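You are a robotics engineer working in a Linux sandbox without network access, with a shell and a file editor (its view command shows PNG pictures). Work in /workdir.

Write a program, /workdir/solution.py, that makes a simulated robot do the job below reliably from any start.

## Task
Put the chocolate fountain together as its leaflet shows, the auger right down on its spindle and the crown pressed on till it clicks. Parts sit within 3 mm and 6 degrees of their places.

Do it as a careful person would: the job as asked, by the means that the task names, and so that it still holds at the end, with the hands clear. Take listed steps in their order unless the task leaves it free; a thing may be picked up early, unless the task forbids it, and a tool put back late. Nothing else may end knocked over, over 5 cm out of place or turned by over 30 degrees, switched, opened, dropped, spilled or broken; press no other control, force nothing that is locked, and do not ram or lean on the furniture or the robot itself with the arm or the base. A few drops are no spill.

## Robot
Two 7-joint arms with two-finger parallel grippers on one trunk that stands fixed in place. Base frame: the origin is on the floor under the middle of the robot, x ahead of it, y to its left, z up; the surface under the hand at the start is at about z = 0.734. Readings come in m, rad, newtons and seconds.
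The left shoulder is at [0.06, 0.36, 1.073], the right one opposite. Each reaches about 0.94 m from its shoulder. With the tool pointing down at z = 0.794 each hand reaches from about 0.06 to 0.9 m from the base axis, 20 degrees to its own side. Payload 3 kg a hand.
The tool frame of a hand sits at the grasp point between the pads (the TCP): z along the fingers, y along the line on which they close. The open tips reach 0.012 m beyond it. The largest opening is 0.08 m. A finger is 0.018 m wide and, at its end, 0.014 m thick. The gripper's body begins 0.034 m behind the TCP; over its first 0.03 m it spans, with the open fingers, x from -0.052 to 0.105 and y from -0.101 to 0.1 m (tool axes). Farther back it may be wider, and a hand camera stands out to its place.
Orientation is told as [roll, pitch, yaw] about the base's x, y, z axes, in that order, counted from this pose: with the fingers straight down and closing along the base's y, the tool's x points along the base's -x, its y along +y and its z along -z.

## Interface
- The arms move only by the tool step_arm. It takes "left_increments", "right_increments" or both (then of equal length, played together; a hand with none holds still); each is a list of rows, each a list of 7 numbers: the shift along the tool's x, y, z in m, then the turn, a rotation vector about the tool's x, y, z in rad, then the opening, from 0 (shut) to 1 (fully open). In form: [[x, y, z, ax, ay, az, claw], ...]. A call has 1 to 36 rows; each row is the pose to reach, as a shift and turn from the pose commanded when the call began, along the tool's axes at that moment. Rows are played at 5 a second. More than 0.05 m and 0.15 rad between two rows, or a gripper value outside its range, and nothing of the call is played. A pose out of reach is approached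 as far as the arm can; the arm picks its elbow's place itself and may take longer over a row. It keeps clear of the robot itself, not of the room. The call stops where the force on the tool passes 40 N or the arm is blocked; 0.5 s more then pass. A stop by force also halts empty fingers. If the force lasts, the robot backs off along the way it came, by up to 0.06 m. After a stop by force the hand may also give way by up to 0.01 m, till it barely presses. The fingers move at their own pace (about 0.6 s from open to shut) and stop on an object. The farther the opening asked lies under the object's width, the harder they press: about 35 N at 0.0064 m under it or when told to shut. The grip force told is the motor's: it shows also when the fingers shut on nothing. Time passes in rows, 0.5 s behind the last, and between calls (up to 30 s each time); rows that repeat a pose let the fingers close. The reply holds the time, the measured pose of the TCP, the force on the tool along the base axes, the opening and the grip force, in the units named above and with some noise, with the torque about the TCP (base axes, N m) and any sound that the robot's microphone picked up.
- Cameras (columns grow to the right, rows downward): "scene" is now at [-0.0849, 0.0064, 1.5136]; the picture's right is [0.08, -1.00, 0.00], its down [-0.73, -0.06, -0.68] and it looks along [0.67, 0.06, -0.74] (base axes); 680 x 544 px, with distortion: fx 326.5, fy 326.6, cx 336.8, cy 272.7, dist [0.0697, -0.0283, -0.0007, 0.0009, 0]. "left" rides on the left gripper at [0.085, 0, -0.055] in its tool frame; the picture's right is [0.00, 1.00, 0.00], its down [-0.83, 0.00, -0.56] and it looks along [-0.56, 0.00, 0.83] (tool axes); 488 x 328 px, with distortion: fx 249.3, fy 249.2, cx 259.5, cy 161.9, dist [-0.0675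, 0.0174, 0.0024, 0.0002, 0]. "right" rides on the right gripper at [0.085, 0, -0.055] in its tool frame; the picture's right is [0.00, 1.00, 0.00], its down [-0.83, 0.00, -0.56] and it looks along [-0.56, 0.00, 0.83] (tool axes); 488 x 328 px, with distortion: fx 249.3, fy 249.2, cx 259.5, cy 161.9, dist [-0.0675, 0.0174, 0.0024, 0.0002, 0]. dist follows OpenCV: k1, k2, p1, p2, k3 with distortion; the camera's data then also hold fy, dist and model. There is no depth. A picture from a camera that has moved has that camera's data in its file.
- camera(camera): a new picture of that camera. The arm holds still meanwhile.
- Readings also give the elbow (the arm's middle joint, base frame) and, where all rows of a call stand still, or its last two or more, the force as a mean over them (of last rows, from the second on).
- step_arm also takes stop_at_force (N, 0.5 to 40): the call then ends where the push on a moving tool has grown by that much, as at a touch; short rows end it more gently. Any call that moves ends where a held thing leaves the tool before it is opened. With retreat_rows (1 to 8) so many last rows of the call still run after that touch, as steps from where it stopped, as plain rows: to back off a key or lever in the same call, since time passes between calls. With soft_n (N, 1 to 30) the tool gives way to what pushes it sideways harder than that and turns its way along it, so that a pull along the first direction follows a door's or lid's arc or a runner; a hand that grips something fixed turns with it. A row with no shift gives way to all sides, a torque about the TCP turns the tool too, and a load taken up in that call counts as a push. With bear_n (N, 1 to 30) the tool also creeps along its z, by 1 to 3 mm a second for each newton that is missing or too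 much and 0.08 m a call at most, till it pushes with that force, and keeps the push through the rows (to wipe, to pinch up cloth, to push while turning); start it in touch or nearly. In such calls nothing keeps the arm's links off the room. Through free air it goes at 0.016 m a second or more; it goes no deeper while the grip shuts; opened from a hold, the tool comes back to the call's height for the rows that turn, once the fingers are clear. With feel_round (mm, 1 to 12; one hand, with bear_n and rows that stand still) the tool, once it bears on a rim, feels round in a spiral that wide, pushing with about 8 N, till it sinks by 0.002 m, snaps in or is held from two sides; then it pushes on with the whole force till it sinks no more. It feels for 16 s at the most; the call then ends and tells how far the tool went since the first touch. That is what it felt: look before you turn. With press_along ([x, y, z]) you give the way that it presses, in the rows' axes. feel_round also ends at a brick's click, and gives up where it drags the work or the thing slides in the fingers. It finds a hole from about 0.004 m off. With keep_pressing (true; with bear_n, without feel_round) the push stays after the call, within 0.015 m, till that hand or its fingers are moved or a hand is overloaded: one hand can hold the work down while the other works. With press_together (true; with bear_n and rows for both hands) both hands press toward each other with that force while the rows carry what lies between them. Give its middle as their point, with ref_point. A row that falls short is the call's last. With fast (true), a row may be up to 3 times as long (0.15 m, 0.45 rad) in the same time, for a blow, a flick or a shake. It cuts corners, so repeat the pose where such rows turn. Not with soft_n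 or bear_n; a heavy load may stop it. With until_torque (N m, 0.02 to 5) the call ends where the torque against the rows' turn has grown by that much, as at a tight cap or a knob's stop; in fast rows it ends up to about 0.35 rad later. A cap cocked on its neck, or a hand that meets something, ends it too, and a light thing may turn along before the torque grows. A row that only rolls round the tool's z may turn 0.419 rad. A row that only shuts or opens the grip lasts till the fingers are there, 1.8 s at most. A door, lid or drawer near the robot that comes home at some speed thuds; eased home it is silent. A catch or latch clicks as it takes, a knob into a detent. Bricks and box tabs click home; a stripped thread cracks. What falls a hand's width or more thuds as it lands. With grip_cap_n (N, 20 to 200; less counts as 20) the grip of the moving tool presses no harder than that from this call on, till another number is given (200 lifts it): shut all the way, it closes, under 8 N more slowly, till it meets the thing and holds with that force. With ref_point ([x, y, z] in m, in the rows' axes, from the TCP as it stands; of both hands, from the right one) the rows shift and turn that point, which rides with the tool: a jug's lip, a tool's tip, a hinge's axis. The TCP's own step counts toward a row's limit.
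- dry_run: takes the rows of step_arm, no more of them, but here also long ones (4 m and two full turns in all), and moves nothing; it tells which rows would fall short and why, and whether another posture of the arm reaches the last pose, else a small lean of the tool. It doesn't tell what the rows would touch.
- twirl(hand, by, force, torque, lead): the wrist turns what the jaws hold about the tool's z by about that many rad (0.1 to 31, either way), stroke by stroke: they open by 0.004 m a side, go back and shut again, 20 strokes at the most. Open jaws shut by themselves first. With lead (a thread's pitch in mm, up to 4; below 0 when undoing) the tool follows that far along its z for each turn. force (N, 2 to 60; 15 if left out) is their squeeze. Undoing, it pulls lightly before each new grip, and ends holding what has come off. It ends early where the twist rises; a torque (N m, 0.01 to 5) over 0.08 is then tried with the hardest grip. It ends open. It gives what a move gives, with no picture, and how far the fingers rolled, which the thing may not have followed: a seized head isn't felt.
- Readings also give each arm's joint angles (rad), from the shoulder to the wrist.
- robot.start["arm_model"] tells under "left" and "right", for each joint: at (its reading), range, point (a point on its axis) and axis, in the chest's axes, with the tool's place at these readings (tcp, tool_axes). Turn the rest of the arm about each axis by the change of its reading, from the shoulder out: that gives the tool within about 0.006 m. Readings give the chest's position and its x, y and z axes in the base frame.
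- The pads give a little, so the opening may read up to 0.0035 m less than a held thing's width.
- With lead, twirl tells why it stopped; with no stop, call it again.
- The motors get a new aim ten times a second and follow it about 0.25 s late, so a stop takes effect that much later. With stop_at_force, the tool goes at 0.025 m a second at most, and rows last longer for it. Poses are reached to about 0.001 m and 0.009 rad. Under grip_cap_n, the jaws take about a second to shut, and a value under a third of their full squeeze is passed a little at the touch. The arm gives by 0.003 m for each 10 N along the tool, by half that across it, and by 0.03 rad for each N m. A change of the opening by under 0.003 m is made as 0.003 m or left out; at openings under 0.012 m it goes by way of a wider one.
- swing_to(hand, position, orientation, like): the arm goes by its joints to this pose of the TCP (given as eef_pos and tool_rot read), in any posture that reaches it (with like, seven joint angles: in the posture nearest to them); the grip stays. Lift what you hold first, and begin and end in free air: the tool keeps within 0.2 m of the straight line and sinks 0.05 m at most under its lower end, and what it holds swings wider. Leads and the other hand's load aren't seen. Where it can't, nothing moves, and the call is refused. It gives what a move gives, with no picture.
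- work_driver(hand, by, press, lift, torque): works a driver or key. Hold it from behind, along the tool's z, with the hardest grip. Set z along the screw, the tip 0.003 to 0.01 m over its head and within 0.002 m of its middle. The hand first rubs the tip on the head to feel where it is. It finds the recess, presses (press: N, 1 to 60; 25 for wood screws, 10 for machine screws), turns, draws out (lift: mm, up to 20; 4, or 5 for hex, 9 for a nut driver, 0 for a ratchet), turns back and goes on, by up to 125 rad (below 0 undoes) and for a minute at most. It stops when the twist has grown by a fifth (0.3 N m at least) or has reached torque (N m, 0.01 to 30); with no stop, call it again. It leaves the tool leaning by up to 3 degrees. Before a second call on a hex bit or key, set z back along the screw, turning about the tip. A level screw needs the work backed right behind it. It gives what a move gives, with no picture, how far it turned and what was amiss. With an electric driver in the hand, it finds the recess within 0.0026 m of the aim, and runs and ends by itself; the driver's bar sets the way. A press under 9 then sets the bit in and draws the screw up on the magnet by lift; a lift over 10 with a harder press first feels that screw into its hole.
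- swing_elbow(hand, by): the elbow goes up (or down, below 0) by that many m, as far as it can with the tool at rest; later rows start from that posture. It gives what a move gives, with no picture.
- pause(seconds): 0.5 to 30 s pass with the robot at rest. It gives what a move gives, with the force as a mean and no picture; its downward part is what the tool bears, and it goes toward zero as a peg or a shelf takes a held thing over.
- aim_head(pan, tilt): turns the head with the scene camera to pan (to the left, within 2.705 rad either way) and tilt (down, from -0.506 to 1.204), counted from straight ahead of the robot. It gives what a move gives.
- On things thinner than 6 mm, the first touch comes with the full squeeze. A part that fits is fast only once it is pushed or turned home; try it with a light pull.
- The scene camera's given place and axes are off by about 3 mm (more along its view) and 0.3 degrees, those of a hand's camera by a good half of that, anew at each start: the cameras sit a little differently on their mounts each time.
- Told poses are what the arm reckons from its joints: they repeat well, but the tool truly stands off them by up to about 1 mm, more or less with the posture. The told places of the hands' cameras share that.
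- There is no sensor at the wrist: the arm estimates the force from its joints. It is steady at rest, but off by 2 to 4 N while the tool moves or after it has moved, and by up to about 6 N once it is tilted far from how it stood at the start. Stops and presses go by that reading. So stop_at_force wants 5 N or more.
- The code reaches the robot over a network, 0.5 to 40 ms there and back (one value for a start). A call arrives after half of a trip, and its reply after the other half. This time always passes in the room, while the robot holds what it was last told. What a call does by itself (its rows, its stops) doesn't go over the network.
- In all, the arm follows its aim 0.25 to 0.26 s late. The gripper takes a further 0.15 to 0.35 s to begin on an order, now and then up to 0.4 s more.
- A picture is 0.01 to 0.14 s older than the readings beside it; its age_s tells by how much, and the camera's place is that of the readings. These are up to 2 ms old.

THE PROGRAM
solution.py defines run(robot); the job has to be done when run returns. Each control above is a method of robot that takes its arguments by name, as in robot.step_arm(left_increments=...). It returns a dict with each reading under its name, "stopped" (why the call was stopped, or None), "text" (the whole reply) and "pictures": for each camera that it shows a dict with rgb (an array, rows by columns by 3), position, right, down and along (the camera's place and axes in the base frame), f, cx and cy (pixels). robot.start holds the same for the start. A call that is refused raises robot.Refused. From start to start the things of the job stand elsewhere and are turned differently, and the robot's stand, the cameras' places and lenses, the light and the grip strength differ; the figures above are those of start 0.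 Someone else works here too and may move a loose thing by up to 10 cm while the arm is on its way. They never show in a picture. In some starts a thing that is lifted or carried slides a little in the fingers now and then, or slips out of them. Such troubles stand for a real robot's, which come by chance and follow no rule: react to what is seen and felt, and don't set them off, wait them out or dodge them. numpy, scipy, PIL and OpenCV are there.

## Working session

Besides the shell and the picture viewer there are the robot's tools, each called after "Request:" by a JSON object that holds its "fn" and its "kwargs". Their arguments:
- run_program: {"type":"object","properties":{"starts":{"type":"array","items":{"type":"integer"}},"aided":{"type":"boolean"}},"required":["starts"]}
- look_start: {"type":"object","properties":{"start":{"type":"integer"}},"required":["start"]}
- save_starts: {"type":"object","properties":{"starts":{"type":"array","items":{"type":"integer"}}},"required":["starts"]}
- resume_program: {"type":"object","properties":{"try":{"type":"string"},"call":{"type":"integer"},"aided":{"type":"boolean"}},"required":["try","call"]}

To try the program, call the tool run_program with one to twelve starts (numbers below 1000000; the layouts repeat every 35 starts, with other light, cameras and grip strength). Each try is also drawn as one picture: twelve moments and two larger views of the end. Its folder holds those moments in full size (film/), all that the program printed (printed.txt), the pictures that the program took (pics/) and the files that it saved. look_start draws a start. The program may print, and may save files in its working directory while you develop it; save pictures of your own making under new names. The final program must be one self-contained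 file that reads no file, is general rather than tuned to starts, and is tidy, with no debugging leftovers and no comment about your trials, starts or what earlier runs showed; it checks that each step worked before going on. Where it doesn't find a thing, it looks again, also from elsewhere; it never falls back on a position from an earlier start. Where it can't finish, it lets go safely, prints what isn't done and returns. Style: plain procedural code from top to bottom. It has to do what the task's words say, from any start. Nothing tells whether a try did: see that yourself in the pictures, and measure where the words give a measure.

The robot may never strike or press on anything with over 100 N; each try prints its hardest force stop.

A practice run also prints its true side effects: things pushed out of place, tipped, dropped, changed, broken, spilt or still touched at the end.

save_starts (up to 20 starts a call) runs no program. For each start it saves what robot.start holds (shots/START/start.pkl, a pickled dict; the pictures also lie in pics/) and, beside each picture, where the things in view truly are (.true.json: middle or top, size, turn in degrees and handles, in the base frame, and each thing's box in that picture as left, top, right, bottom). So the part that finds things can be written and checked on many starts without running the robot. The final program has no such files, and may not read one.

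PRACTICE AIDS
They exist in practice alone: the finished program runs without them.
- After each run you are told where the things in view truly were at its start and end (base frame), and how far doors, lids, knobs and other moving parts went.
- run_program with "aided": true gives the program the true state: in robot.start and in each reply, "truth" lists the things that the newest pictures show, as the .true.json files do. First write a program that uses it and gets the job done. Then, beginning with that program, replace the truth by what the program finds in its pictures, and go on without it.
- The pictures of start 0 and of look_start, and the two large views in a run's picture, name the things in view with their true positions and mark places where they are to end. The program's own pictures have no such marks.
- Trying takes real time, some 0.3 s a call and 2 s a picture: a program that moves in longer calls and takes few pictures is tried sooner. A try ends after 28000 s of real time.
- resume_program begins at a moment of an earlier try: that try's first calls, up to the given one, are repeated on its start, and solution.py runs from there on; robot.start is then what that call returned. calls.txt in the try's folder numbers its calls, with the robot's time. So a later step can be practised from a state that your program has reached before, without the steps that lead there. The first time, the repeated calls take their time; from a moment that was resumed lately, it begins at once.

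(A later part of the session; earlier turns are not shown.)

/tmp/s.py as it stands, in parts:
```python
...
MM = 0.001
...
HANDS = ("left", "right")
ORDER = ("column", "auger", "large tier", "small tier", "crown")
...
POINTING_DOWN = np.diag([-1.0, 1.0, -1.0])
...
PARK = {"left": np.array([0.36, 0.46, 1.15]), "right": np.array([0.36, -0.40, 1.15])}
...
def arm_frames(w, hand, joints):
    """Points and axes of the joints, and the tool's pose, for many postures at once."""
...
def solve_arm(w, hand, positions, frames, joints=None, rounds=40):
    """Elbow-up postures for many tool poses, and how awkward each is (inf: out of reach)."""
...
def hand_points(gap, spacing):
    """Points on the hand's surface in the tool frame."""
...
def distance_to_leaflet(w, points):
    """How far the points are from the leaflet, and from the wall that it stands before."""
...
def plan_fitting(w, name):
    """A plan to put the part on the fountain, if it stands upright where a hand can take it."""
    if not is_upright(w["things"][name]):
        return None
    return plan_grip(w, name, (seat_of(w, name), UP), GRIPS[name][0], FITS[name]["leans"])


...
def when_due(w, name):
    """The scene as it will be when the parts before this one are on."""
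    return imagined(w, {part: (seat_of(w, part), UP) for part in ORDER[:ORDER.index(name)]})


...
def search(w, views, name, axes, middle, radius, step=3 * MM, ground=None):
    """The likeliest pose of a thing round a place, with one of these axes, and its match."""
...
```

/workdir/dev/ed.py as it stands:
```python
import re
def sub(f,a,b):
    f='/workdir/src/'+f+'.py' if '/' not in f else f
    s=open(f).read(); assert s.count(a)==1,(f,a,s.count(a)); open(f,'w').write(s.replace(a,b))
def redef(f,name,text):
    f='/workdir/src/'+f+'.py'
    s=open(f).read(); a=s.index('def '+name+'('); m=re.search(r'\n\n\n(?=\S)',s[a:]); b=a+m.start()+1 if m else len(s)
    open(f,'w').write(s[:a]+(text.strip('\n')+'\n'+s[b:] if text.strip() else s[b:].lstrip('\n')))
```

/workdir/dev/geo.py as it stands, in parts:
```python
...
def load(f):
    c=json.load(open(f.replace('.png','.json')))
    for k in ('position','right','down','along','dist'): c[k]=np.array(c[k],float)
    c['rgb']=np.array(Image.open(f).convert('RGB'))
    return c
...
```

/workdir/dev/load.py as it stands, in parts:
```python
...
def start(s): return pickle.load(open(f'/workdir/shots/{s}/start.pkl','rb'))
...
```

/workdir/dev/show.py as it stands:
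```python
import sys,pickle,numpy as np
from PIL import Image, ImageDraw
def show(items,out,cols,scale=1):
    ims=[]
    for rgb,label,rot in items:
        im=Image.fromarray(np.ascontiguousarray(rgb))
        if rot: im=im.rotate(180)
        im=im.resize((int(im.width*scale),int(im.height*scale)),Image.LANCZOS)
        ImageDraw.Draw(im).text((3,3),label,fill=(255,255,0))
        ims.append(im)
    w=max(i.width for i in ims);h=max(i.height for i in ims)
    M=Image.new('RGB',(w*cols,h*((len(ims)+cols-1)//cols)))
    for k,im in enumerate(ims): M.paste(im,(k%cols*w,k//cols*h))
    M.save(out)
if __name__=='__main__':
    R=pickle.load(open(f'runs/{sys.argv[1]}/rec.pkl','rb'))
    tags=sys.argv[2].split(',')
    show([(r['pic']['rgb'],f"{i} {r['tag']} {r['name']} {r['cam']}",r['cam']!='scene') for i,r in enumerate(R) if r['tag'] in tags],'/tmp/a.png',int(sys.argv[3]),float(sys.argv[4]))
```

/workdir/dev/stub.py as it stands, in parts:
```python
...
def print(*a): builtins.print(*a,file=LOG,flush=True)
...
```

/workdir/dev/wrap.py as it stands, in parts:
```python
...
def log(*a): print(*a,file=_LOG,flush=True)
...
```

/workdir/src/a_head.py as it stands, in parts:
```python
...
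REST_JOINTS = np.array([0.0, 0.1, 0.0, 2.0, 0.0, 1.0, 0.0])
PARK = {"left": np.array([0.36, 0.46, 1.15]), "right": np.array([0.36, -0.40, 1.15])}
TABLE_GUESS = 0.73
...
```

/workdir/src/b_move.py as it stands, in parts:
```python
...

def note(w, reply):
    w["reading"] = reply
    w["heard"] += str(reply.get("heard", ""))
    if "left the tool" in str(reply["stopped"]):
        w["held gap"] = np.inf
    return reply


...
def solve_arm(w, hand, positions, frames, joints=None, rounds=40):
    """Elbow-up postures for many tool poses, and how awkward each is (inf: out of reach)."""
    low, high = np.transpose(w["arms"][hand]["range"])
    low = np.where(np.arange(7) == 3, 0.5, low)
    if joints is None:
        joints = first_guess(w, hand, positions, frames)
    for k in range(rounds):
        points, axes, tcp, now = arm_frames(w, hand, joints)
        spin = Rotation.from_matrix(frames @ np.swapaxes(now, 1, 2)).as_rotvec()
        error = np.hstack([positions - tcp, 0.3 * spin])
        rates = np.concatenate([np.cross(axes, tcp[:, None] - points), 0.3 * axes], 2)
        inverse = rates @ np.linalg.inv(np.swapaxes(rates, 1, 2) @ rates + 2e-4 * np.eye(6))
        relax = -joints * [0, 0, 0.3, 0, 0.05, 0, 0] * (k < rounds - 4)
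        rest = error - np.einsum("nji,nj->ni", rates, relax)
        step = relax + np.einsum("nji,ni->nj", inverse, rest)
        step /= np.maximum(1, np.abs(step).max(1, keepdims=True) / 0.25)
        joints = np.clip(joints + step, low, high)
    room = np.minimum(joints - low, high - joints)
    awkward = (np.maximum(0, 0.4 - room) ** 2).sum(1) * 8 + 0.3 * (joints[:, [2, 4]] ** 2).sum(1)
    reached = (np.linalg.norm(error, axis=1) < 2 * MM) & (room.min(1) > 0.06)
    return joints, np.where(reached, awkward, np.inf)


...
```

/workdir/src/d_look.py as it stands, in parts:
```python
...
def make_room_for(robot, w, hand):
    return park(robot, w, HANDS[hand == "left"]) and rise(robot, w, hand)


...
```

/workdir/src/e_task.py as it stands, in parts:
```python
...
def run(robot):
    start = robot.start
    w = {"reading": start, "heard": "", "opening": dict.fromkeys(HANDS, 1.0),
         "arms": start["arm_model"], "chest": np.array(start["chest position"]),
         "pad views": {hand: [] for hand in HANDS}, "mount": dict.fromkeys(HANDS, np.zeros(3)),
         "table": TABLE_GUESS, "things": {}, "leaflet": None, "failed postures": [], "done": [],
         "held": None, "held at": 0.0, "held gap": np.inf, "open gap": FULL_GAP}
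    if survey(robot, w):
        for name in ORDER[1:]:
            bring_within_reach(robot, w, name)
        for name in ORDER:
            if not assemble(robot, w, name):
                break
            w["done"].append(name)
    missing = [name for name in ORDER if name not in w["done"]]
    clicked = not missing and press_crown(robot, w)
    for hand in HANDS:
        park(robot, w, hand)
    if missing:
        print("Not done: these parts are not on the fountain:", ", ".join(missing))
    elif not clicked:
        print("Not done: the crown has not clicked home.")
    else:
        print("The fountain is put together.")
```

```bash
cd /workdir && cat > dev/w5.py <<'E'
from load import *
import re
print(np.array(start(0)['arm_model']['left']['range']).T)
ok=[]
for f in sorted(glob.glob('runs/01[2-9]*/log.txt')):
    L=open(f).read().split('\n')
    for i,l in enumerate(L):
        if '!swing' in l: print(f[5:-8],l.strip(),'|',re.sub(r'cost \S+','',L[i-2])[:100] if 'PLAN' in L[i-2] else '')
        m=re.search(r'(left|right) .*cost \S+ \[([^\]]*)\]',l)
        if m and l.startswith('PLAN') and 'pic' in L[i+1]: ok.append([float(x) for x in m[2].split()])
ok=np.array(ok); print(len(ok)); print(np.unique(ok[ok[:,5]>=1.6][:,3:],axis=0).tolist())
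E
python3 dev/w5.py | uniq
```

```text
[[-2.86 -1.73 -2.86  0.1  -2.86 -0.58 -3.65]
 [ 2.86  1.73  2.86  3.04  2.86  3.12  2.08]]
012_start2 !swing reach_for | PLAN assemble small tier left lean -45  [ 1.06  0.8  -0.08  0.94 -0.64  1.78 -1.11] t 179.9
015_start25 !swing look_down_at | 
015_start25 !swing reach_for | PLAN set_aside auger left grip 156 lean 40  [ 1.3  0.8 -0.   0.8 -0.2  2.3 -0.3] t 618.0
015_start25 !swing look_down_at | 
015_start25 !swing reach_for | PLAN assemble auger left grip 156 lean 0  [ 1.6  0.3 -0.   1.7  0.   1.2 -0.8] t 652.6
015_start25 !swing look_down_at | 
016_start25 !swing come_over | PLAN set_aside column right grip 118 lean 40  [ 1.2  0.7 -0.1  1.1 -0.8  1.6 -1.2] t 86.0
016_start25 !swing come_over | PLAN set_aside column right grip 118 lean 40  [ 1.2  0.7 -0.1  1.1 -0.8  1.6 -1.2] t 153.8
016_start25 !swing come_over | PLAN set_aside column right grip 118 lean 40  [ 1.2  0.7 -0.1  1.1 -0.8  1.6 -1.2] t 222.0
017_start0 !swing look_down_at | 
019_start2 !swing come_over | PLAN assemble small tier left grip 28.5 lean -45  [ 1.1  0.8 -0.1  0.9 -0.6  1.8 -1.1] t 144.3
019_start23 !swing come_over | PLAN assemble small tier left grip 28.5 lean -45  [ 1.1  0.7 -0.1  1.1 -0.7  1.6 -1.2] t 198.1
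347
[[0.8, 0.1, 1.6, 1.2], [0.8, 0.6, 2.1, 0.8], [0.87, -0.4, 2.25, -0.57], [0.88, -0.69, 1.63, -1.27], [0.9, -0.7, 1.6, -1.3], [0.9, -0.7, 1.7, -1.2], [0.9, -0.4, 2.2, -0.6], [0.9, 0.1, 2.0, -3.0], [0.9, 0.3, 1.8, -2.4], [0.9, 0.6, 2.0, 1.0], [0.97, 0.59, 1.88, 0.97], [1.0, -0.7, 1.6, -1.2], [1.0, -0.7, 1.7, -1.2], [1.0, 0.5, 2.1, 0.7], [1.0, 0.8, 1.6, 1.2], [1.02, -0.69, 1.61, -1.23], [1.05, 0.61, 1.97, 0.88], [1.08, -0.48, 1.99, -0.74], [1.1, -0.7, 1.6, -1.2], [1.1, -0.6, 1.8, -1.0], [1.1, -0.5, 2.0, -0.7], [1.1, 0.7, 1.7, 1.0], [1.1, 0.7, 1.7, 1.1], [1.1, 0.8, 1.6, 1.2], [1.2, -0.6, 1.8, -1.0], [1.2, -0.6, 1.8, -0.9], [1.2, 0.1, 1.7, 0.4], [1.2, 0.5, 2.1, 0.7], [1.2, 0.7, 1.7, 1.1], [1.2, 0.7, 1.8, 0.9], [1.3, 0.3, 1.7, -2.5], [1.3, 0.6, 1.7, 0.9], [1.3, 0.6, 1.7, 1.0], [1.3, 0.6, 1.9, 0.8], [1.3, 0.7, 1.7, 1.0], [1.34, 0.62, 1.73, 0.95], [1.4, -0.7, 1.7, -1.0], [1.4, 0.2, 2.0, 0.3], [1.43, 0.24, 2.02, 0.33], [1.5, -0.7, 1.7, -1.0], [1.67, -0.68, 1.67, -0.85], [1.7, -0.6, 1.8, -0.7], [1.7, -0.1, 2.0, -0.2], [1.7, -0.1, 2.0, -0.1], [1.7, 0.6, 1.6, 0.9], [1.9, -0.1, 1.9, -0.1], [2.1, -0.6, 1.7, -0.7]]
```

```bash
cd /workdir && cat > dev/w5.py <<'E'
from load import *
import re
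w=pickle.load(open('dev/worlds.pkl','rb'))[0]; O=[]
for f in sorted(glob.glob('runs/01[2-9]*/log.txt')):
    L=open(f).read().split('\n')
    for i,l in enumerate(L):
        m=re.search(r'(left|right) .*cost \S+ \[([^\]]*)\]',l)
        if m and l.startswith('PLAN') and ('pic' in L[i+1] or 'REFUSED' in L[i+1]):
            h=m[1]; j=np.array([[float(x) for x in m[2].split()]]); P,A,T,F=arm_frames(w,h,j); o=PARK[HANDS[h=='left']]
            O.append((round(min(np.linalg.norm((p-o)[:2]) for p in (P[0,4],T[0]))/MM),h[0],'X' if 'REF' in L[i+1] else ''))
print(' '.join(f'{a}{b}{c}' for a,b,c in sorted(O)[:50]),[o for o in O if o[2]])
E
python3 dev/w5.py
```

```text
166lX 177lX 192lX 194lX 221l 222rX 222rX 222rX 230l 230l 231l 242lX 247l 247l 247l 247l 247l 247l 247l 247l 247l 247l 247l 265l 267l 278l 283l 285l 290l 293l 293l 293l 296l 297l 303l 303l 303l 303l 306l 308r 308r 312l 313l 314l 314l 314l 315l 316l 317l 317l [(192, 'l', 'X'), (166, 'l', 'X'), (344, 'l', 'X'), (222, 'r', 'X'), (222, 'r', 'X'), (222, 'r', 'X'), (242, 'l', 'X'), (177, 'l', 'X'), (194, 'l', 'X')]
```

```bash
cd /workdir && python3 - <<'E'
import sys; sys.path.insert(0,'dev')
from ed import *
sub('b_move','''    reached = (np.linalg.norm(error''','''    to_other_hand = np.linalg.norm((points[:, 4] - PARK[other_hand(hand)])[:, :2], axis=1)
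    awkward += 40 * np.maximum(0, 0.28 - to_other_hand)
    reached = (np.linalg.norm(error''')
sub('b_move','''def note(w, reply):''','''def other_hand(hand):
    return "right" if hand == "left" else "left"


def note(w, reply):''')
sub('d_look','HANDS[hand == "left"]','other_hand(hand)')
sub('a_head','np.array([0.36, 0.46, 1.15]), "right": np.array([0.36, -0.40, 1.15])','np.array([0.30, 0.54, 1.15]), "right": np.array([0.30, -0.48, 1.15])')
E
cat > dev/w6.py <<'E'
from load import *
W=pickle.load(open('dev/worlds.pkl','rb'))
for h in HANDS:
    j,c=solve_arm(W[0],h,PARK[h][None],POINTING_DOWN[None]); print(j,c)
    P=PARK[h]+hand_points(.08,20)@POINTING_DOWN.T; print(sorted(round(distance_to_leaflet(w,P).min()/MM) for w in W.values())[:6])
for s,w in W.items():
    w['failed postures']=[]; o=''
    for n in ORDER:
        p=plan_fitting(when_due(w,n),n)
        if not p: o+=f' {n}:NONE'; continue
        P=arm_frames(w,p['hand'],p['joints'][None])[0]; d=np.linalg.norm((P[0,4]-PARK[other_hand(p['hand'])])[:2])
        if p['cost']>1.3 or d<.3: o+=f" {n}:{p['hand'][0]} c{p['cost']:.1f} d{d:.2f}"
    if o: print(s,o)
E
python3 dev/w6.py
```

```text
[[-0.64 -0.84  0.    2.59 -0.    1.39 -0.64]] [0.]
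[449, 582, 593, 687, 697, 722]
[[-0.46 -0.96 -0.    2.65  0.    1.45 -0.46]] [0.]
[54, 96, 141, 148, 164, 181]
2  small tier:l c0.3 d0.29
3  column:l c1.7 d0.78
6  large tier:NONE
8  small tier:l c0.5 d0.28
12  crown:r c1.4 d0.78
16  large tier:NONE
```

```bash
cd /workdir && ls . dev src && wc -l src/*.py && cat src/a_head.py src/b_move.py
```

```text
.:
__pycache__
dev
pics
runs
shots
solution.py
src
src_v1
start0
summ.py

dev:
an.py
cases.py
cfg.py
dr.sh
drop.py
e1.py
e2.py
e3.py
e4.py
ed.py
geo.py
h1.py
lib0.py
load.py
m1.py
m2.py
m3.py
m4.py
m5.py
mk.sh
mkworlds.py
mont.py
p1.py
p2.py
p3.py
q1.py
q2.py
q3.py
q4.py
q5.py
q6.py
q7.py
s1.py
s2.py
s3.py
s4.py
show.py
stub.py
stub2.py
tip.py
tplan.py
trace.py
v1.py
v2.py
v3.py
v4.py
v5.py
v6.py
v7.py
w1.py
w2.py
w3.py
w4.py
w5.py
w6.py
worlds.pkl
worlds2.pkl
wrap.py

src:
a_head.py
b_move.py
c_see.py
d_look.py
e_task.py
  184 src/a_head.py
  474 src/b_move.py
  328 src/c_see.py
  174 src/d_look.py
  355 src/e_task.py
 1515 total
"""Puts the chocolate fountain together: column, auger, large tier, small tier, crown.

Every part is a body of revolution. Its pose is a pair (foot, axis): the middle of its
underside and the unit vector up its axis, in the base frame. Poses come from matching the
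parts' outlines to the edges in the pictures. The dict `w` holds all that is known so far.
"""
import cv2
import numpy as np
from scipy.spatial.transform import Rotation

MM = 0.001
UP = np.array([0.0, 0.0, 1.0])
HANDS = ("left", "right")
ORDER = ("column", "auger", "large tier", "small tier", "crown")
TALL = ("column", "auger")

# Each thing's profile (radius, height; mm), with how clearly the rim at that corner shows.
PROFILES = {
    "base": [(61.7, 0, 1), (63, 8, 0), (59, 50, 0), (56, 62, 0), (86, 96, 1), (84, 98.2, 1),
             (56, 66, 1.5), (27, 66, 0.5), (26.5, 78, 0), (23.8, 79, 1), (23, 66, 0),
             (4.5, 66, 0.5), (4.5, 75.5, 0.5), (0, 75.5, 0)],
    "stand": [(32, 0, 1), (32, 7.6, 1), (18, 8, 0), (18, 45, 0.5), (12.8, 45, 0.5),
              (12.8, 8, 0), (0, 8, 0)],
    "column": [(22, 0, 1), (22, 55, 1), (19, 55, 1), (19, 100, 1), (16, 100, 1), (16, 139, 0),
               (15.3, 140, 1), (13.2, 140, 3), (13.2, 0, 1), (22, 0, 0)],
    "auger": [(0, 0, 0), (11.5, 0, 2), (11.5, 20, 0), (11.9, 22, 0), (11.7, 115, 0), (4, 115, 0),
              (4, 145, 0), (7, 146, 1), (7, 168.5, 0), (6.3, 169.8, 1), (0, 170, 0)],
    "large tier": [(61.6, 0, 1), (56, 8, 0), (48, 14, 0), (37, 19, 0), (23.6, 23.5, 0),
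                   (23.6, 38, 1), (19.6, 38, 1), (19.6, 22.7, 1), (60, 0, 0)],
    "small tier": [(45.5, 0, 1), (42, 6, 0), (36, 12, 0), (29, 16, 0), (20.6, 19.5, 0),
                   (20.6, 34, 1), (16.6, 34, 1), (16.6, 18.7, 1), (44, 0, 0)],
    "crown": [(20.1, 0, 1), (20.1, 12.5, 0), (28.1, 20.8, 1), (26, 22, 1), (13.6, 12.1, 1.5),
              (16, 12, 0), (16, 2.5, 0), (17.2, 0, 0.7), (20.1, 0, 0)],
    "column's neck": [(16, 125, 0), (15.8, 139.3, 1), (13.2, 140, 0.3), (13.2, 125, 0)],
}

# Upright cylinders (radius, bottom, top; mm) that enclose each thing.
BULK = {
    "base": [(68, 0, 70), (87, 70, 99)],
    "stand": [(32, 0, 9), (18, 0, 45)],
    "column": [(22, 0, 55), (19, 55, 100), (16, 100, 140)],
    "auger": [(12, 0, 125), (7, 125, 170)],
    "large tier": [(62, 0, 10), (50, 10, 18), (38, 18, 22), (24, 22, 38)],
    "small tier": [(46, 0, 10), (36, 10, 17), (21, 17, 34)],
    "crown": [(28, 0, 22)],
}

# How each part goes on. seat: height (mm) of its foot over the table when it is home; entry,
# hover, over: the same where it meets the narrow fit, is lined up, and is brought in; leans:
# the hand's leans (degrees), best first. With the camera on top it can go down beside the tower.
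FITS = {
    "column": dict(seat=66, entry=79, hover=92, over=122, leans=(0, -15, 15, -28)),
    "auger": dict(seat=66, entry=206, hover=218, over=230, leans=(0, -15, 15, -28)),
    "large tier": dict(seat=99, entry=144, hover=222, over=256, leans=(-50,)),
    "small tier": dict(seat=148, entry=188, hover=226, over=256, leans=(-45, -50, -38)),
    "crown": dict(seat=194, entry=206, hover=244, over=256, leans=(0, -15, 15, -28)),
}

# Where a part can be held: height and diameter (mm), and the way that leaning pads have to
# shift so that their corners clear a dome or cone. It is put on with the first of these.
GRIPS = {
    "column": [(118, 32, 0), (42, 44, 0), (70, 38, 0), (88, 38, 0), (12, 44, 0), (130, 32, 0)],
    "auger": [(156, 14, 0), (70, 22, 0), (40, 22, 0), (100, 22, 0), (12, 22, 0)],
    "large tier": [(32.5, 47, 1)],
    "small tier": [(28.5, 41, 1)],
    "crown": [(21, 56, 0), (5, 40, -1)],
}
STAND_FLOOR = 8 * MM
BOWL_FLOOR = (56 * MM, 66 * MM)

# The tilts at which a fallen part rests on the table, and the most that the hand can lean
# from the part's axis when it holds it (degrees).
FALLEN_TILTS = {"column": (90, 180), "auger": (90,), "large tier": (137, 180),
                "small tier": (128, 180), "crown": (69, 180)}
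MOST_LEAN = {"column": 90, "auger": 90, "large tier": 85, "small tier": 85, "crown": 160}

# How far the hand can lean either way when it is low over the table (degrees).
LOW_LEANS = (-52, 36)

# The leans with which a lying tall part can be held anywhere along it, best first.
ACROSS_LEANS = [side * lean for lean in (90, 75, 105, 60, 120, 45, 135) for side in (-1, 1)]

# Where a part is tried next when it catches on a rim (mm; across and along the jaws).
NUDGES = [(0, 0), (1.2, 0), (-1.2, 0), (0, 1.2), (0, -1.2), (2.4, 0), (-2.4, 0)]

# The hand in its tool frame (mm): boxes (x0, x1, half width, z0, z1) for palm, housing,
# the block on its back and the camera's stalk, and the corners (x, z) of the camera.
HAND_BOXES = [(-18, 18, 103, -95, -34), (-32, 32, 45, -105, -70), (-53, -30, 18, -79, -41),
              (25, 80, 8, -95, -68)]
CAMERA_CORNERS = [(72, -60), (93, -46), (109, -68), (90, -83)]
# A finger: corners (x, y, z) of its black pad's outline, and its pieces' corners (y, z),
# with y counted outward from the gripping face.
PAD_EDGES = [(9, 0.5, 9.54), (9, 9.6, 9.54), (9, 9.6, -4.53), (-9.53, 9.1, -5), (-9.53, 0.5, -5)]
FINGER_PIECES = [[(-1, 10), (15, 10), (15, -6), (-1, -6)],
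                 [(8, -5), (16, -3), (29, -22), (29, -36), (14, -36)],
                 [(-6, -27), (29, -27), (29, -40), (-6, -40)]]
CAMERA_PLACE = np.array([0.085, 0.0, -0.055])
CLEAR_SIGHT = np.array([-0.41, 0.0, 0.912])
ZOOM = 2
PAD = 4 * MM
FULL_GAP = 0.08
POINTING_DOWN = np.diag([-1.0, 1.0, -1.0])
REST_JOINTS = np.array([0.0, 0.1, 0.0, 2.0, 0.0, 1.0, 0.0])
PARK = {"left": np.array([0.30, 0.54, 1.15]), "right": np.array([0.30, -0.48, 1.15])}
TABLE_GUESS = 0.73
TRAVEL_HEIGHT = 0.35
CARRY_GAP = 0.025
LOWEST_GRIP = 0.019
PUSH, PUSH_GAP = 0.06, 0.026
WORK_AREA = np.array([0.65, 0.05, 0.0])
ATTEMPTS = 12

# The least match of an outline that is worth another look, that will do when nothing better
# shows, that counts as seeing the thing from afar and from close by, and that leaves no doubt.
SEEN_FAINTLY, SEEN_AGAIN, SEEN_FAR, SEEN_CLOSE, SEEN_SURELY = 0.18, 0.22, 0.26, 0.31, 0.38

# The leaflet's card: width, length of its slope, lean from the vertical, depth of its prop.
CARD_WIDTH, CARD_SLOPE, CARD_LEAN, CARD_DEPTH = 0.42, 0.303, np.radians(30), 0.193


# ---------------------------------------------------------------- geometry

def unit(v):
    return v / np.maximum(np.linalg.norm(v, axis=-1, keepdims=True), 1e-12)


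def turn(vector):
    return Rotation.from_rotvec(vector).as_matrix()


def tilt_of(axis):
    return np.arccos(np.clip(axis[2], -1, 1))


def axis_frame(axis):
    """A rotation whose z is the axis and whose y is level."""
    return Rotation.from_euler("yz", [tilt_of(axis), np.arctan2(axis[1], axis[0])]).as_matrix()


def tool_frame(yaw, lean):
    """The tool pointing down, leaned about the line on which it closes, then yawed."""
    return Rotation.from_euler("yz", np.stack([-lean, yaw], -1)).as_matrix() @ POINTING_DOWN


def yaws_and_leans(leans):
    """Every pairing of the leans (degrees) with yaws all round, as two arrays in rad."""
    return np.radians(np.meshgrid(np.arange(0, 360, 15), leans)).reshape(2, -1)


def righting(axis):
    """The shortest rotation that stands the axis upright."""
    return turn(unit(np.cross(axis, UP)) * tilt_of(axis))


def is_upright(pose):
    return pose[1][2] > 0.995


def all_axes(tilts, spacing):
    """Unit vectors at these tilts, about `spacing` degrees apart all round."""
    angles = [(tilt, yaw) for tilt in tilts for yaw in np.linspace(
        0, 360, int(360 * np.sin(np.radians(tilt)) / spacing) + 1, endpoint=False)]
    return Rotation.from_euler("yz", angles, degrees=True).apply(UP)


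def half_height(name):
    return BULK[name][-1][2] * MM / 2


def along_polygon(corners, spacing):
    corners = np.array(corners, float)
    sides = zip(corners, np.roll(corners, -1, 0))
    return np.vstack([np.linspace(a, b, int(np.linalg.norm(b - a) / spacing) + 1, endpoint=False)
                      for a, b in sides])



def surface_points(name, axis):
    """Points on a part's surface, counted from its foot."""
    r, z = along_polygon(np.array(PROFILES[name])[:, :2], 15).T[..., None]
    angles = np.linspace(0, 2 * np.pi, 16, endpoint=False)
    points = np.dstack([r * np.cos(angles), r * np.sin(angles), z + 0 * angles])
    return points.reshape(-1, 3) @ axis_frame(axis).T * MM

# ---------------------------------------------------------------- moving the arms

def other_hand(hand):
    return "right" if hand == "left" else "left"


def note(w, reply):
    w["reading"] = reply
    w["heard"] += str(reply.get("heard", ""))
    if "left the tool" in str(reply["stopped"]):
        w["held gap"] = np.inf
    return reply


def tool_pose(w, hand):
    reading = w["reading"]
    rotation = Rotation.from_euler("xyz", reading[hand + "_tool_rot"]).as_matrix()
    return np.array(reading[hand + "_eef_pos"]), rotation @ POINTING_DOWN


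def is_at(w, hand, position, frame):
    here, now = tool_pose(w, hand)
    return np.linalg.norm(here - position) < 6 * MM and np.linalg.norm(now - frame) < 0.06


def play(robot, w, hand, shifts, spins=None, **options):
    """Plays rows of shifts and turns given in base axes. False if the call was stopped."""
    frame = tool_pose(w, hand)[1]
    spins = np.zeros_like(shifts) if spins is None else spins
    rows = np.column_stack([shifts @ frame, spins @ frame, [w["opening"][hand]] * len(shifts)])
    reply = robot.step_arm(**{hand + "_increments": rows.tolist()}, **options)
    return not note(w, reply)["stopped"]


def follow(robot, w, hand, shifts, spins, step=0.03):
    """Goes through waypoints given from the present pose, starting and ending gently."""
    here, now = tool_pose(w, hand)
    way = np.vstack([np.zeros(6), np.hstack([shifts, spins])])
    legs = np.linalg.norm(np.diff(way, axis=0).reshape(-1, 2, 3), axis=2) / [step, 0.09]
    marks = np.concatenate([[0], np.cumsum(legs.max(1) + 1e-6)])
    count = int(min(np.ceil(marks[-1]) + 1, 36))
    pace = np.minimum(np.minimum(np.arange(count), np.arange(count)[::-1]) + 1, 2.5)
    rows = np.column_stack([np.interp(np.cumsum(pace) / pace.sum() * marks[-1], marks, column)
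                            for column in way.T])
    done = play(robot, w, hand, rows[:, :3], rows[:, 3:])
    return done and is_at(w, hand, here + shifts[-1], turn(spins[-1]) @ now)


def move_to(robot, w, hand, position, frame=None, step=0.03):
    """A straight move. True if the tool got there."""
    here, now = tool_pose(w, hand)
    spin = np.zeros(3) if frame is None else Rotation.from_matrix(frame @ now.T).as_rotvec()
    return follow(robot, w, hand, (position - here)[None], spin[None], step)


def feel_along(robot, w, hand, shift, step=2 * MM, force=6):
    """A slow straight move that ends at a touch. True if nothing was touched."""
    count = int(np.clip(np.ceil(np.linalg.norm(shift) / step), 1, 36))
    return play(robot, w, hand, np.linspace(shift / count, shift, count), stop_at_force=force)


def set_gap(robot, w, hand, gap):
    w["opening"][hand] = float(min(gap / FULL_GAP, 1.0))
    play(robot, w, hand, np.zeros((1, 3)))


def swing(robot, w, hand, position, frame, joints):
    """Takes an empty hand through free air to a pose, in the posture given, by short legs."""
    here, start = tool_pose(w, hand)[0], np.array(w["reading"][hand + "_joint angles"])
    shares = np.linspace(0, 1, int(np.abs(joints - start).max() / 1.3) + 2)[1:]
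    postures = start + np.outer(shares, joints - start)
    _, _, places, frames = arm_frames(w, hand, postures)
    places[:, 2] = np.maximum(places[:, 2], min(here[2], position[2]) + 0.03)
    places[-1], frames[-1] = position, frame
    angles = Rotation.from_matrix(frames @ POINTING_DOWN).as_euler("xyz")
    legs = zip(places.tolist(), frames, angles.tolist(), postures.tolist())
    for place, leg_frame, orientation, posture in legs:
        try:
            note(w, robot.swing_to(hand=hand, position=place, orientation=orientation,
                                   like=posture))
        except robot.Refused:
            move_to(robot, w, hand, np.array(place), leg_frame)
        if w["reading"]["stopped"]:
            return False
    return is_at(w, hand, position, frame)


def at_height(position, z):
    return np.array([position[0], position[1], z])


def rise(robot, w, hand):
    """Lifts the hand straight up over everything on the table. True if it is up there."""
    here, height = tool_pose(w, hand)[0], w["table"] + TRAVEL_HEIGHT
    if here[2] < height - 0.01:
        move_to(robot, w, hand, at_height(here, height))
    return tool_pose(w, hand)[0][2] > height - 0.03


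def park(robot, w, hand):
    if np.linalg.norm(tool_pose(w, hand)[0] - PARK[hand]) < 0.02:
        return True
    joints = solve_arm(w, hand, PARK[hand][None], POINTING_DOWN[None])[0][0]
    return rise(robot, w, hand) and swing(robot, w, hand, PARK[hand], POINTING_DOWN, joints)


# ---------------------------------------------------------------- choosing how to take a part

def arm_frames(w, hand, joints):
    """Points and axes of the joints, and the tool's pose, for many postures at once."""
    model = w["arms"][hand]
    rotation = np.tile(np.eye(3), (len(joints), 1, 1))
    offset = np.tile(w["chest"], (len(joints), 1))
    points, axes = [], []
    for j in range(7):
        points.append(rotation @ model["point"][j] + offset)
        axes.append(unit(rotation @ model["axis"][j]))
        swivel = turn(axes[j] * (joints[:, j:j + 1] - model["at"][j]))
        rotation = swivel @ rotation
        offset = np.einsum("nij,nj->ni", swivel, offset - points[j]) + points[j]
    return (np.stack(points, 1), np.stack(axes, 1), rotation @ model["tcp"] + offset,
            rotation @ np.transpose(model["tool_axes"]))


def shoulder(w, hand):
    return w["chest"] + w["arms"][hand]["point"][0]


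def first_guess(w, hand, positions, frames):
    """The rest posture, with shoulder and wrist turned toward each pose."""
    model = w["arms"][hand]
    joints = np.tile(REST_JOINTS, (len(positions), 1))
    outward = positions - shoulder(w, hand)
    joints[:, 0] = np.arctan2(outward[:, 1], outward[:, 0]) * np.sign(model["axis"][0][2])
    _, axes, _, now = arm_frames(w, hand, joints)
    gap = np.swapaxes(now, 1, 2) @ frames
    twist = np.arctan2(gap[:, 1, 0] - gap[:, 0, 1], gap[:, 0, 0] + gap[:, 1, 1])
< truncated lines 407-435 >

def hand_points(gap, spacing):
    """Points on the hand's surface in the tool frame."""
    points = []
    outlines = [([(x0, z0), (x1, z0), (x1, z1), (x0, z1)], half)
                for x0, x1, half, z0, z1 in HAND_BOXES]
    for corners, half in outlines + [(CAMERA_CORNERS, 14)]:
        for y in np.linspace(-half, half, 2 * int(half / 30) + 3):
            points += [(x, y, z) for x, z in along_polygon(corners, spacing)]
    for out, z in ((0, 13), (14, 13), (14, -5), (26, -22)):
        points += [(x, side * (gap / MM / 2 + out), z) for x in (-9, 9) for side in (-1, 1)]
    return np.array(points) * MM


def distance_to(name, pose, points):
    """How far the points are from a thing (below 0: inside it)."""
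    foot, axis = pose
    height = (points - foot) @ axis
    radius = np.linalg.norm(points - foot - height[..., None] * axis, axis=-1)
    nearest = np.inf
    for size, bottom, top in np.array(BULK[name]) * MM:
        beside, beyond = radius - size, np.maximum(bottom - height, height - top)
        outside = np.hypot(np.maximum(beside, 0), np.maximum(beyond, 0))
        nearest = np.minimum(nearest, outside + np.minimum(np.maximum(beside, beyond), 0))
    if name == "base":
        over_floor = height - BOWL_FLOOR[1]
        over_wall = 0.65 * over_floor - 0.76 * (radius - BOWL_FLOOR[0])
        nearest = np.maximum(nearest, np.minimum(over_floor, over_wall))
    return nearest


def distance_to_leaflet(w, points):
    """How far the points are from the leaflet, and from the wall that it stands before."""
    if w["leaflet"] is None:
        return np.full(points.shape[:-1], np.inf)
    foot, back = w["leaflet"]
    relative = points - at_height(foot, w["table"])
    depth, height = relative @ back, relative[..., 2]
    card = np.max([height * np.sin(CARD_LEAN) - depth * np.cos(CARD_LEAN),
                   np.abs(relative @ np.cross(back, UP)) - CARD_WIDTH / 2,
                   height - CARD_SLOPE * np.cos(CARD_LEAN)], 0)
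    return np.minimum(card, CARD_DEPTH - depth)


def crowding(w, hand, joints, gap, ignore):
    """A cost for how close hand and forearm come to things (inf: they would touch)."""
    points, axes, tcp, frames = arm_frames(w, hand, joints)
    wrist, hinge = points[:, 4], axes[:, 5]
    forearm = axes[:, 4] * np.sign(np.sum(axes[:, 4] * (points[:, 3] - wrist), 1))[:, None]
    balls = [tcp - back * frames[:, :, 2] for back in (0.14, 0.18, 0.22)]
    balls += [wrist + along * forearm + side * hinge for along, side in
              ((0, 0), (0, 0.07), (0, -0.07), (0.08, 0.05), (0.08, -0.05), (0.17, 0), (0.26, 0))]
    skin = tcp[:, None] + hand_points(gap, 20) @ np.swapaxes(frames, 1, 2)
    body = np.concatenate([np.stack(balls, 1), skin], 1)
    size = np.where(np.arange(body.shape[1]) < len(balls), 0.065, 0.0)
    nearest = distance_to_leaflet(w, body) - 8 * MM
    for name, pose in w["things"].items():
        if name not in ignore:
            nearest = np.minimum(nearest, distance_to(name, pose, body))
    nearest = (nearest - size).min(1)
    over_table = (body[..., 2] - size).min(1) - w["table"]
    cost = (np.maximum(0, 0.025 - nearest) / 0.02) ** 2
    return np.where((nearest > 3 * MM) & (over_table > 2.5 * MM), cost, np.inf)


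def grip_height(grip, lean):
    """Height of the pads' middle on the part."""
    corner = 9 * (np.abs(np.cos(lean)) + np.abs(np.sin(lean)) - 1)
    return (grip[0] + grip[2] * corner) * MM


def open_gap(grip):
    return min(FULL_GAP, (grip[1] + 26) * MM)


def rate_descents(w, hand, low, frames, top, gap, ignore):
    """Costs of going straight down from height `top` to the poses, and the upper postures."""
    joints, cost = solve_arm(w, hand, low, frames)
    fine = np.flatnonzero(np.isfinite(cost))
    if len(fine):
        cost[fine] += crowding(w, hand, joints[fine], gap, ignore)
        for share in (0.1, 0.25, 0.5, 1.0):
            higher = low[fine] + np.outer(share * (top - low[fine, 2]), UP)
            joints[fine], awkward = solve_arm(w, hand, higher, frames[fine], joints[fine], 12)
            crowded = crowding(w, hand, joints[fine], gap, ignore)
            cost[fine] = np.maximum(cost[fine], awkward + crowded)
    for posture in w["failed postures"]:
        cost += 2 * (np.abs(joints - posture).max(1) < 0.6)
    return joints, cost


def carry_is_possible(w, hand, joints, start, start_frames, end, end_frames):
    """Whether the arm can follow each straight move from start to end."""
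    spin = Rotation.from_matrix(end_frames @ np.swapaxes(start_frames, 1, 2)).as_rotvec()
    fine = np.ones(len(joints), bool)
    for share in np.linspace(0.1, 1, 10):
        joints, cost = solve_arm(w, hand, start + share * (end - start),
                                 turn(share * spin) @ start_frames, joints, 8)
        fine &= np.isfinite(cost)
    return fine


def grip_pose(w, pose, grip, yaw, lean):
    """The tool's pose on a part, with yaw and lean counted as if the part stood upright."""
    foot, axis = pose
    frame = axis_frame(axis) @ tool_frame(yaw, lean)
    position = foot + np.multiply.outer(grip_height(grip, lean), axis) - PAD * frame[..., 2]
    position[..., 2] += np.clip(w["table"] + LOWEST_GRIP - position[..., 2], 0, 8 * MM)
    return position, frame


def on_tower(w, foot):
    return np.linalg.norm((foot - w["things"]["base"][0])[:2]) < 0.012


def in_the_way_anyhow(w, name, foot):
    """What the hand is meant to come close to when it holds the part at this place."""
    return [name] + [part for part in ORDER if part in w["things"]
                     and on_tower(w, foot) and on_tower(w, w["things"][part][0])]


def ways_to_put(w, name, goal, grip, yaws, leans):
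    """Tool poses that set the part down as near to the goal as the hand can lean over the
    table, and the tilts that the part is left with."""
    if name in TALL:
        return *grip_pose(w, goal, grip, yaws, leans), 0 * leans
    possible = np.clip(leans, *np.radians(LOW_LEANS))
    frames, tilts = tool_frame(yaws, possible), np.abs(leans - possible)
    r, z = np.array(PROFILES[name])[:, :2].T[..., None] * MM
    heights = (r * np.sin(tilts) + (grip_height(grip, leans) - z) * np.cos(tilts)).max(0)
    return goal[0] + np.outer(heights, UP) - PAD * frames[:, :, 2], frames, tilts


def plan_grip(w, name, goal, grip, leans):
    """The best hand, lean and yaws to take the part and bring it to the pose `goal`."""
    pose, gap = w["things"][name], open_gap(grip)
    yaws, leans = yaws_and_leans(leans)
    takes, take_frames = grip_pose(w, pose, grip, yaws, leans)
    puts, frames, tilts = ways_to_put(w, name, goal, grip, yaws, leans)
    unwanted = 2.5 * np.abs(np.abs(leans) - abs(leans[0])) + 5 * tilts
    unwanted[(tilts > 0) & (tilts > min(tilt_of(pose[1]) - 0.5, 1.8))] = np.inf
    travel = w["table"] + TRAVEL_HEIGHT
    top = max(travel, w["table"] + (FITS[name]["over"] + grip[0] + 10) * MM)
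    best = None
    for hand in HANDS:
        take_joints, take_cost = rate_descents(w, hand, takes, take_frames, travel, gap,
                                               in_the_way_anyhow(w, name, pose[0]))
        if np.isinf(take_cost + unwanted).all():
            continue
        put_joints, put_cost = rate_descents(w, hand, puts, frames, top, gap,
                                             in_the_way_anyhow(w, name, goal[0]))
        cost = (take_cost + unwanted)[:, None] + put_cost
        cost += 0.1 * np.abs(take_joints[:, None] - put_joints).sum(2)
        cost[leans[:, None] != leans] = np.inf
        i, j = np.unravel_index(np.argsort(cost, axis=None)[:40], cost.shape)
        fine = np.isfinite(cost[i, j]) & carry_is_possible(
            w, hand, take_joints[i], takes[i] * [1, 1, 0] + travel * UP, take_frames[i],
            puts[j] * [1, 1, 0] + top * UP, frames[j])
        i, j = i[np.argmax(fine)], j[np.argmax(fine)]
        if fine.any() and (best is None or cost[i, j] < best["cost"]):
            best = dict(cost=cost[i, j], hand=hand, joints=take_joints[i], put=frames[j],
                        hold=(grip, yaws[i], leans[i]),
                        place=at_height(puts[j] + PAD * frames[j][:, 2], w["table"]))
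    return best


def seat_of(w, name):
    return w["things"]["base"][0] + FITS[name]["seat"] * MM * UP


def plan_fitting(w, name):
    """A plan to put the part on the fountain, if it stands upright where a hand can take it."""
    if not is_upright(w["things"][name]):
        return None
    return plan_grip(w, name, (seat_of(w, name), UP), GRIPS[name][0], FITS[name]["leans"])


def imagined(w, poses):
    return dict(w, things={**w["things"], **poses})


def when_due(w, name):
    """The scene as it will be when the parts before this one are on."""
    return imagined(w, {part: (seat_of(w, part), UP) for part in ORDER[:ORDER.index(name)]})


def room_round(w, name, points):
    """How far the points are from everything but the named thing."""
    return np.min([distance_to(other, pose, points) for other, pose in w["things"].items()
                   if other != name] + [distance_to_leaflet(w, points)], 0)


def clearance(w, name, pose):
    return room_round(w, name, pose[0] + surface_points(name, pose[1])).min()


def free_spots(w, name):
    """A few spots on the table for the part; the roomy ones that are easy to reach come first."""
    spots = w["table spots"]
    room = np.minimum(room_round(w, name, spots), room_round(w, name, spots + 0.08 * UP))
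    reach = np.min([np.linalg.norm(spots - shoulder(w, hand), axis=1) for hand in HANDS], 0)
    merit = np.minimum(room, 0.11) - 0.6 * np.maximum(reach - 0.8, 0) - 0.03 * reach
    merit[room < (BULK[name][0][0] + 12) * MM] = -np.inf
    chosen = []
    while len(chosen) < 6 and np.isfinite(merit.max()):
        chosen.append(at_height(spots[merit.argmax()], w["table"]))
        merit[np.linalg.norm(spots - chosen[-1], axis=1) < 0.08] = -np.inf
    return chosen


def can_take(w, name, grip, leans):
    """Whether either hand can get its fingers round the part at this grip."""
    pose = w["things"][name]
    takes, frames = grip_pose(w, pose, grip, *yaws_and_leans(leans))
    return any(np.isfinite(rate_descents(w, hand, takes, frames, w["table"] + TRAVEL_HEIGHT,
                                         open_gap(grip), in_the_way_anyhow(w, name, pose[0]))[1]).any()
               for hand in HANDS)


def plan_standing_up(w, name):
    """A plan to stand the part on a free spot from which it can be put on when it is due."""
    leans = sorted((lean for lean in range(-160, 161, 10) if abs(lean) <= MOST_LEAN[name]), key=abs)
    grips = [grip for grip in GRIPS[name][:1 if name in TALL else None]
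             if can_take(w, name, grip, leans)]
    for spot in free_spots(w, name):
        for grip in grips:
            plan = plan_grip(w, name, (spot, UP), grip, leans)
            if plan and plan_fitting(imagined(when_due(w, name), {name: (spot, UP)}), name):
                return plan
    return None


def plan_laying_free(w, name):
    """A plan to lay a fallen tall part, held anywhere, where its top can be got at."""
    grips = [grip for grip in GRIPS[name][1:] + GRIPS[name][:1]
             if can_take(w, name, grip, ACROSS_LEANS)]
    half = half_height(name)
    goals = [(spot - half * axis + BULK[name][0][0] * MM * UP, axis)
             for spot in free_spots(w, name) for axis in all_axes([90], 35)]
    goals = [goal for goal in goals if clearance(w, name, goal) > 0.012]
    goals.sort(key=lambda goal: -min(room_round(w, name, goal[0] + 2 * half * goal[1]), 0.1))
    for goal in goals[:30]:
        plan = next(filter(None, (plan_grip(w, name, goal, grip, ACROSS_LEANS)
                                  for grip in grips[:2])), None)
        if plan and plan_standing_up(imagined(w, {name: goal}), name):
            return plan
    return None


def ways_to_push(w, name):
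    """Fingertip paths that push a part lying on the table toward free room, and that room."""
    foot, axis = w["things"][name]
    middle, skin = foot + half_height(name) * axis, foot + surface_points(name, axis)
    if middle[2] > w["table"] + 0.04 or axis[2] < -0.9:
        return []
    faces = unit(np.outer([1, -1], axis * [1, 1, 0])) if name in TALL else all_axes([90], 45)
    pushes = []
    for face in faces:
        start = middle + (((skin - middle) @ face).min() - PUSH_GAP) * face
        start[2] = w["table"] + LOWEST_GRIP + MM
        for way in turn(np.outer([0, 0.7, -0.7] if name in TALL else [0], UP)) @ face:
            aside = np.linalg.norm((w["table spots"] - middle - PUSH * way)[:, :2], axis=1).min()
            if aside < 0.03 and clearance(w, name, (foot + PUSH * way, axis)) > -3 * MM:
                room = np.minimum(room_round(w, name, skin + PUSH * way + 0.06 * UP), 0.11).mean()
                pushes.append((start, start + (PUSH + PUSH_GAP / 2) * way, room))
    return pushes


def plan_push(w, name):
    """The best hand, tool pose and path to push a part that no hand can take."""
    frames = tool_frame(*yaws_and_leans((0, 20, -20, 35, -35)))
    each, top = np.ones((len(frames), 1)), w["table"] + TRAVEL_HEIGHT
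    best = None
    for start, end, room in ways_to_push(w, name):
        for hand in HANDS:
            joints, cost = rate_descents(w, hand, each * start, frames, top, 0, [])
            last, awkward = solve_arm(w, hand, each * end, frames)
            cost += awkward + crowding(w, hand, last, 0, [name]) - 200 * room
            k = cost.argmin()
            if np.isfinite(cost[k]) and (best is None or cost[k] < best["cost"]):
                best = dict(cost=cost[k], hand=hand, joints=joints[k], frame=frames[k],
                            ends=(start, end))
    return best


def carry(robot, w, hand, name, goal, frame):
    """Carries the part till the tool is at `goal`, no higher than what is in the way needs."""
    (here, now), held = tool_pose(w, hand), w["held"]
    shares = np.linspace(0, 1, 25)[:, None]
    spins = shares * Rotation.from_matrix(frame @ now.T).as_rotvec()
    frames = turn(spins) @ now
    line = here + shares * (goal - here)
    skin = (held[0] + surface_points(name, held[1])) @ np.swapaxes(frames, 1, 2)
    last = line[-1].copy()
    line[:, 2] = np.maximum(here[2], w["table"] + CARRY_GAP - skin[..., 2].min(1))
    joints = solve_arm(w, hand, line, frames)[0]
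    for _ in range(40):
        joints, awkward = solve_arm(w, hand, line, frames, joints, 6)
        blocked = np.isinf(awkward) | (crowding(w, hand, joints, w["open gap"], [name]) > 0.4)
        blocked |= room_round(w, name, line[:, None] + skin).min(1) < 18 * MM
        line[blocked & (line[:, 2] < max(last[2], w["table"] + TRAVEL_HEIGHT)), 2] += 8 * MM
    line[:, 2] = np.maximum.accumulate(np.concatenate([line[:, 2], [0, 0]]))[2:]
    start_and_end = [0, *range(len(line)), -1]
    line = np.vstack([here, line, last])
    return follow(robot, w, hand, line - here, spins[start_and_end], 0.02)
```

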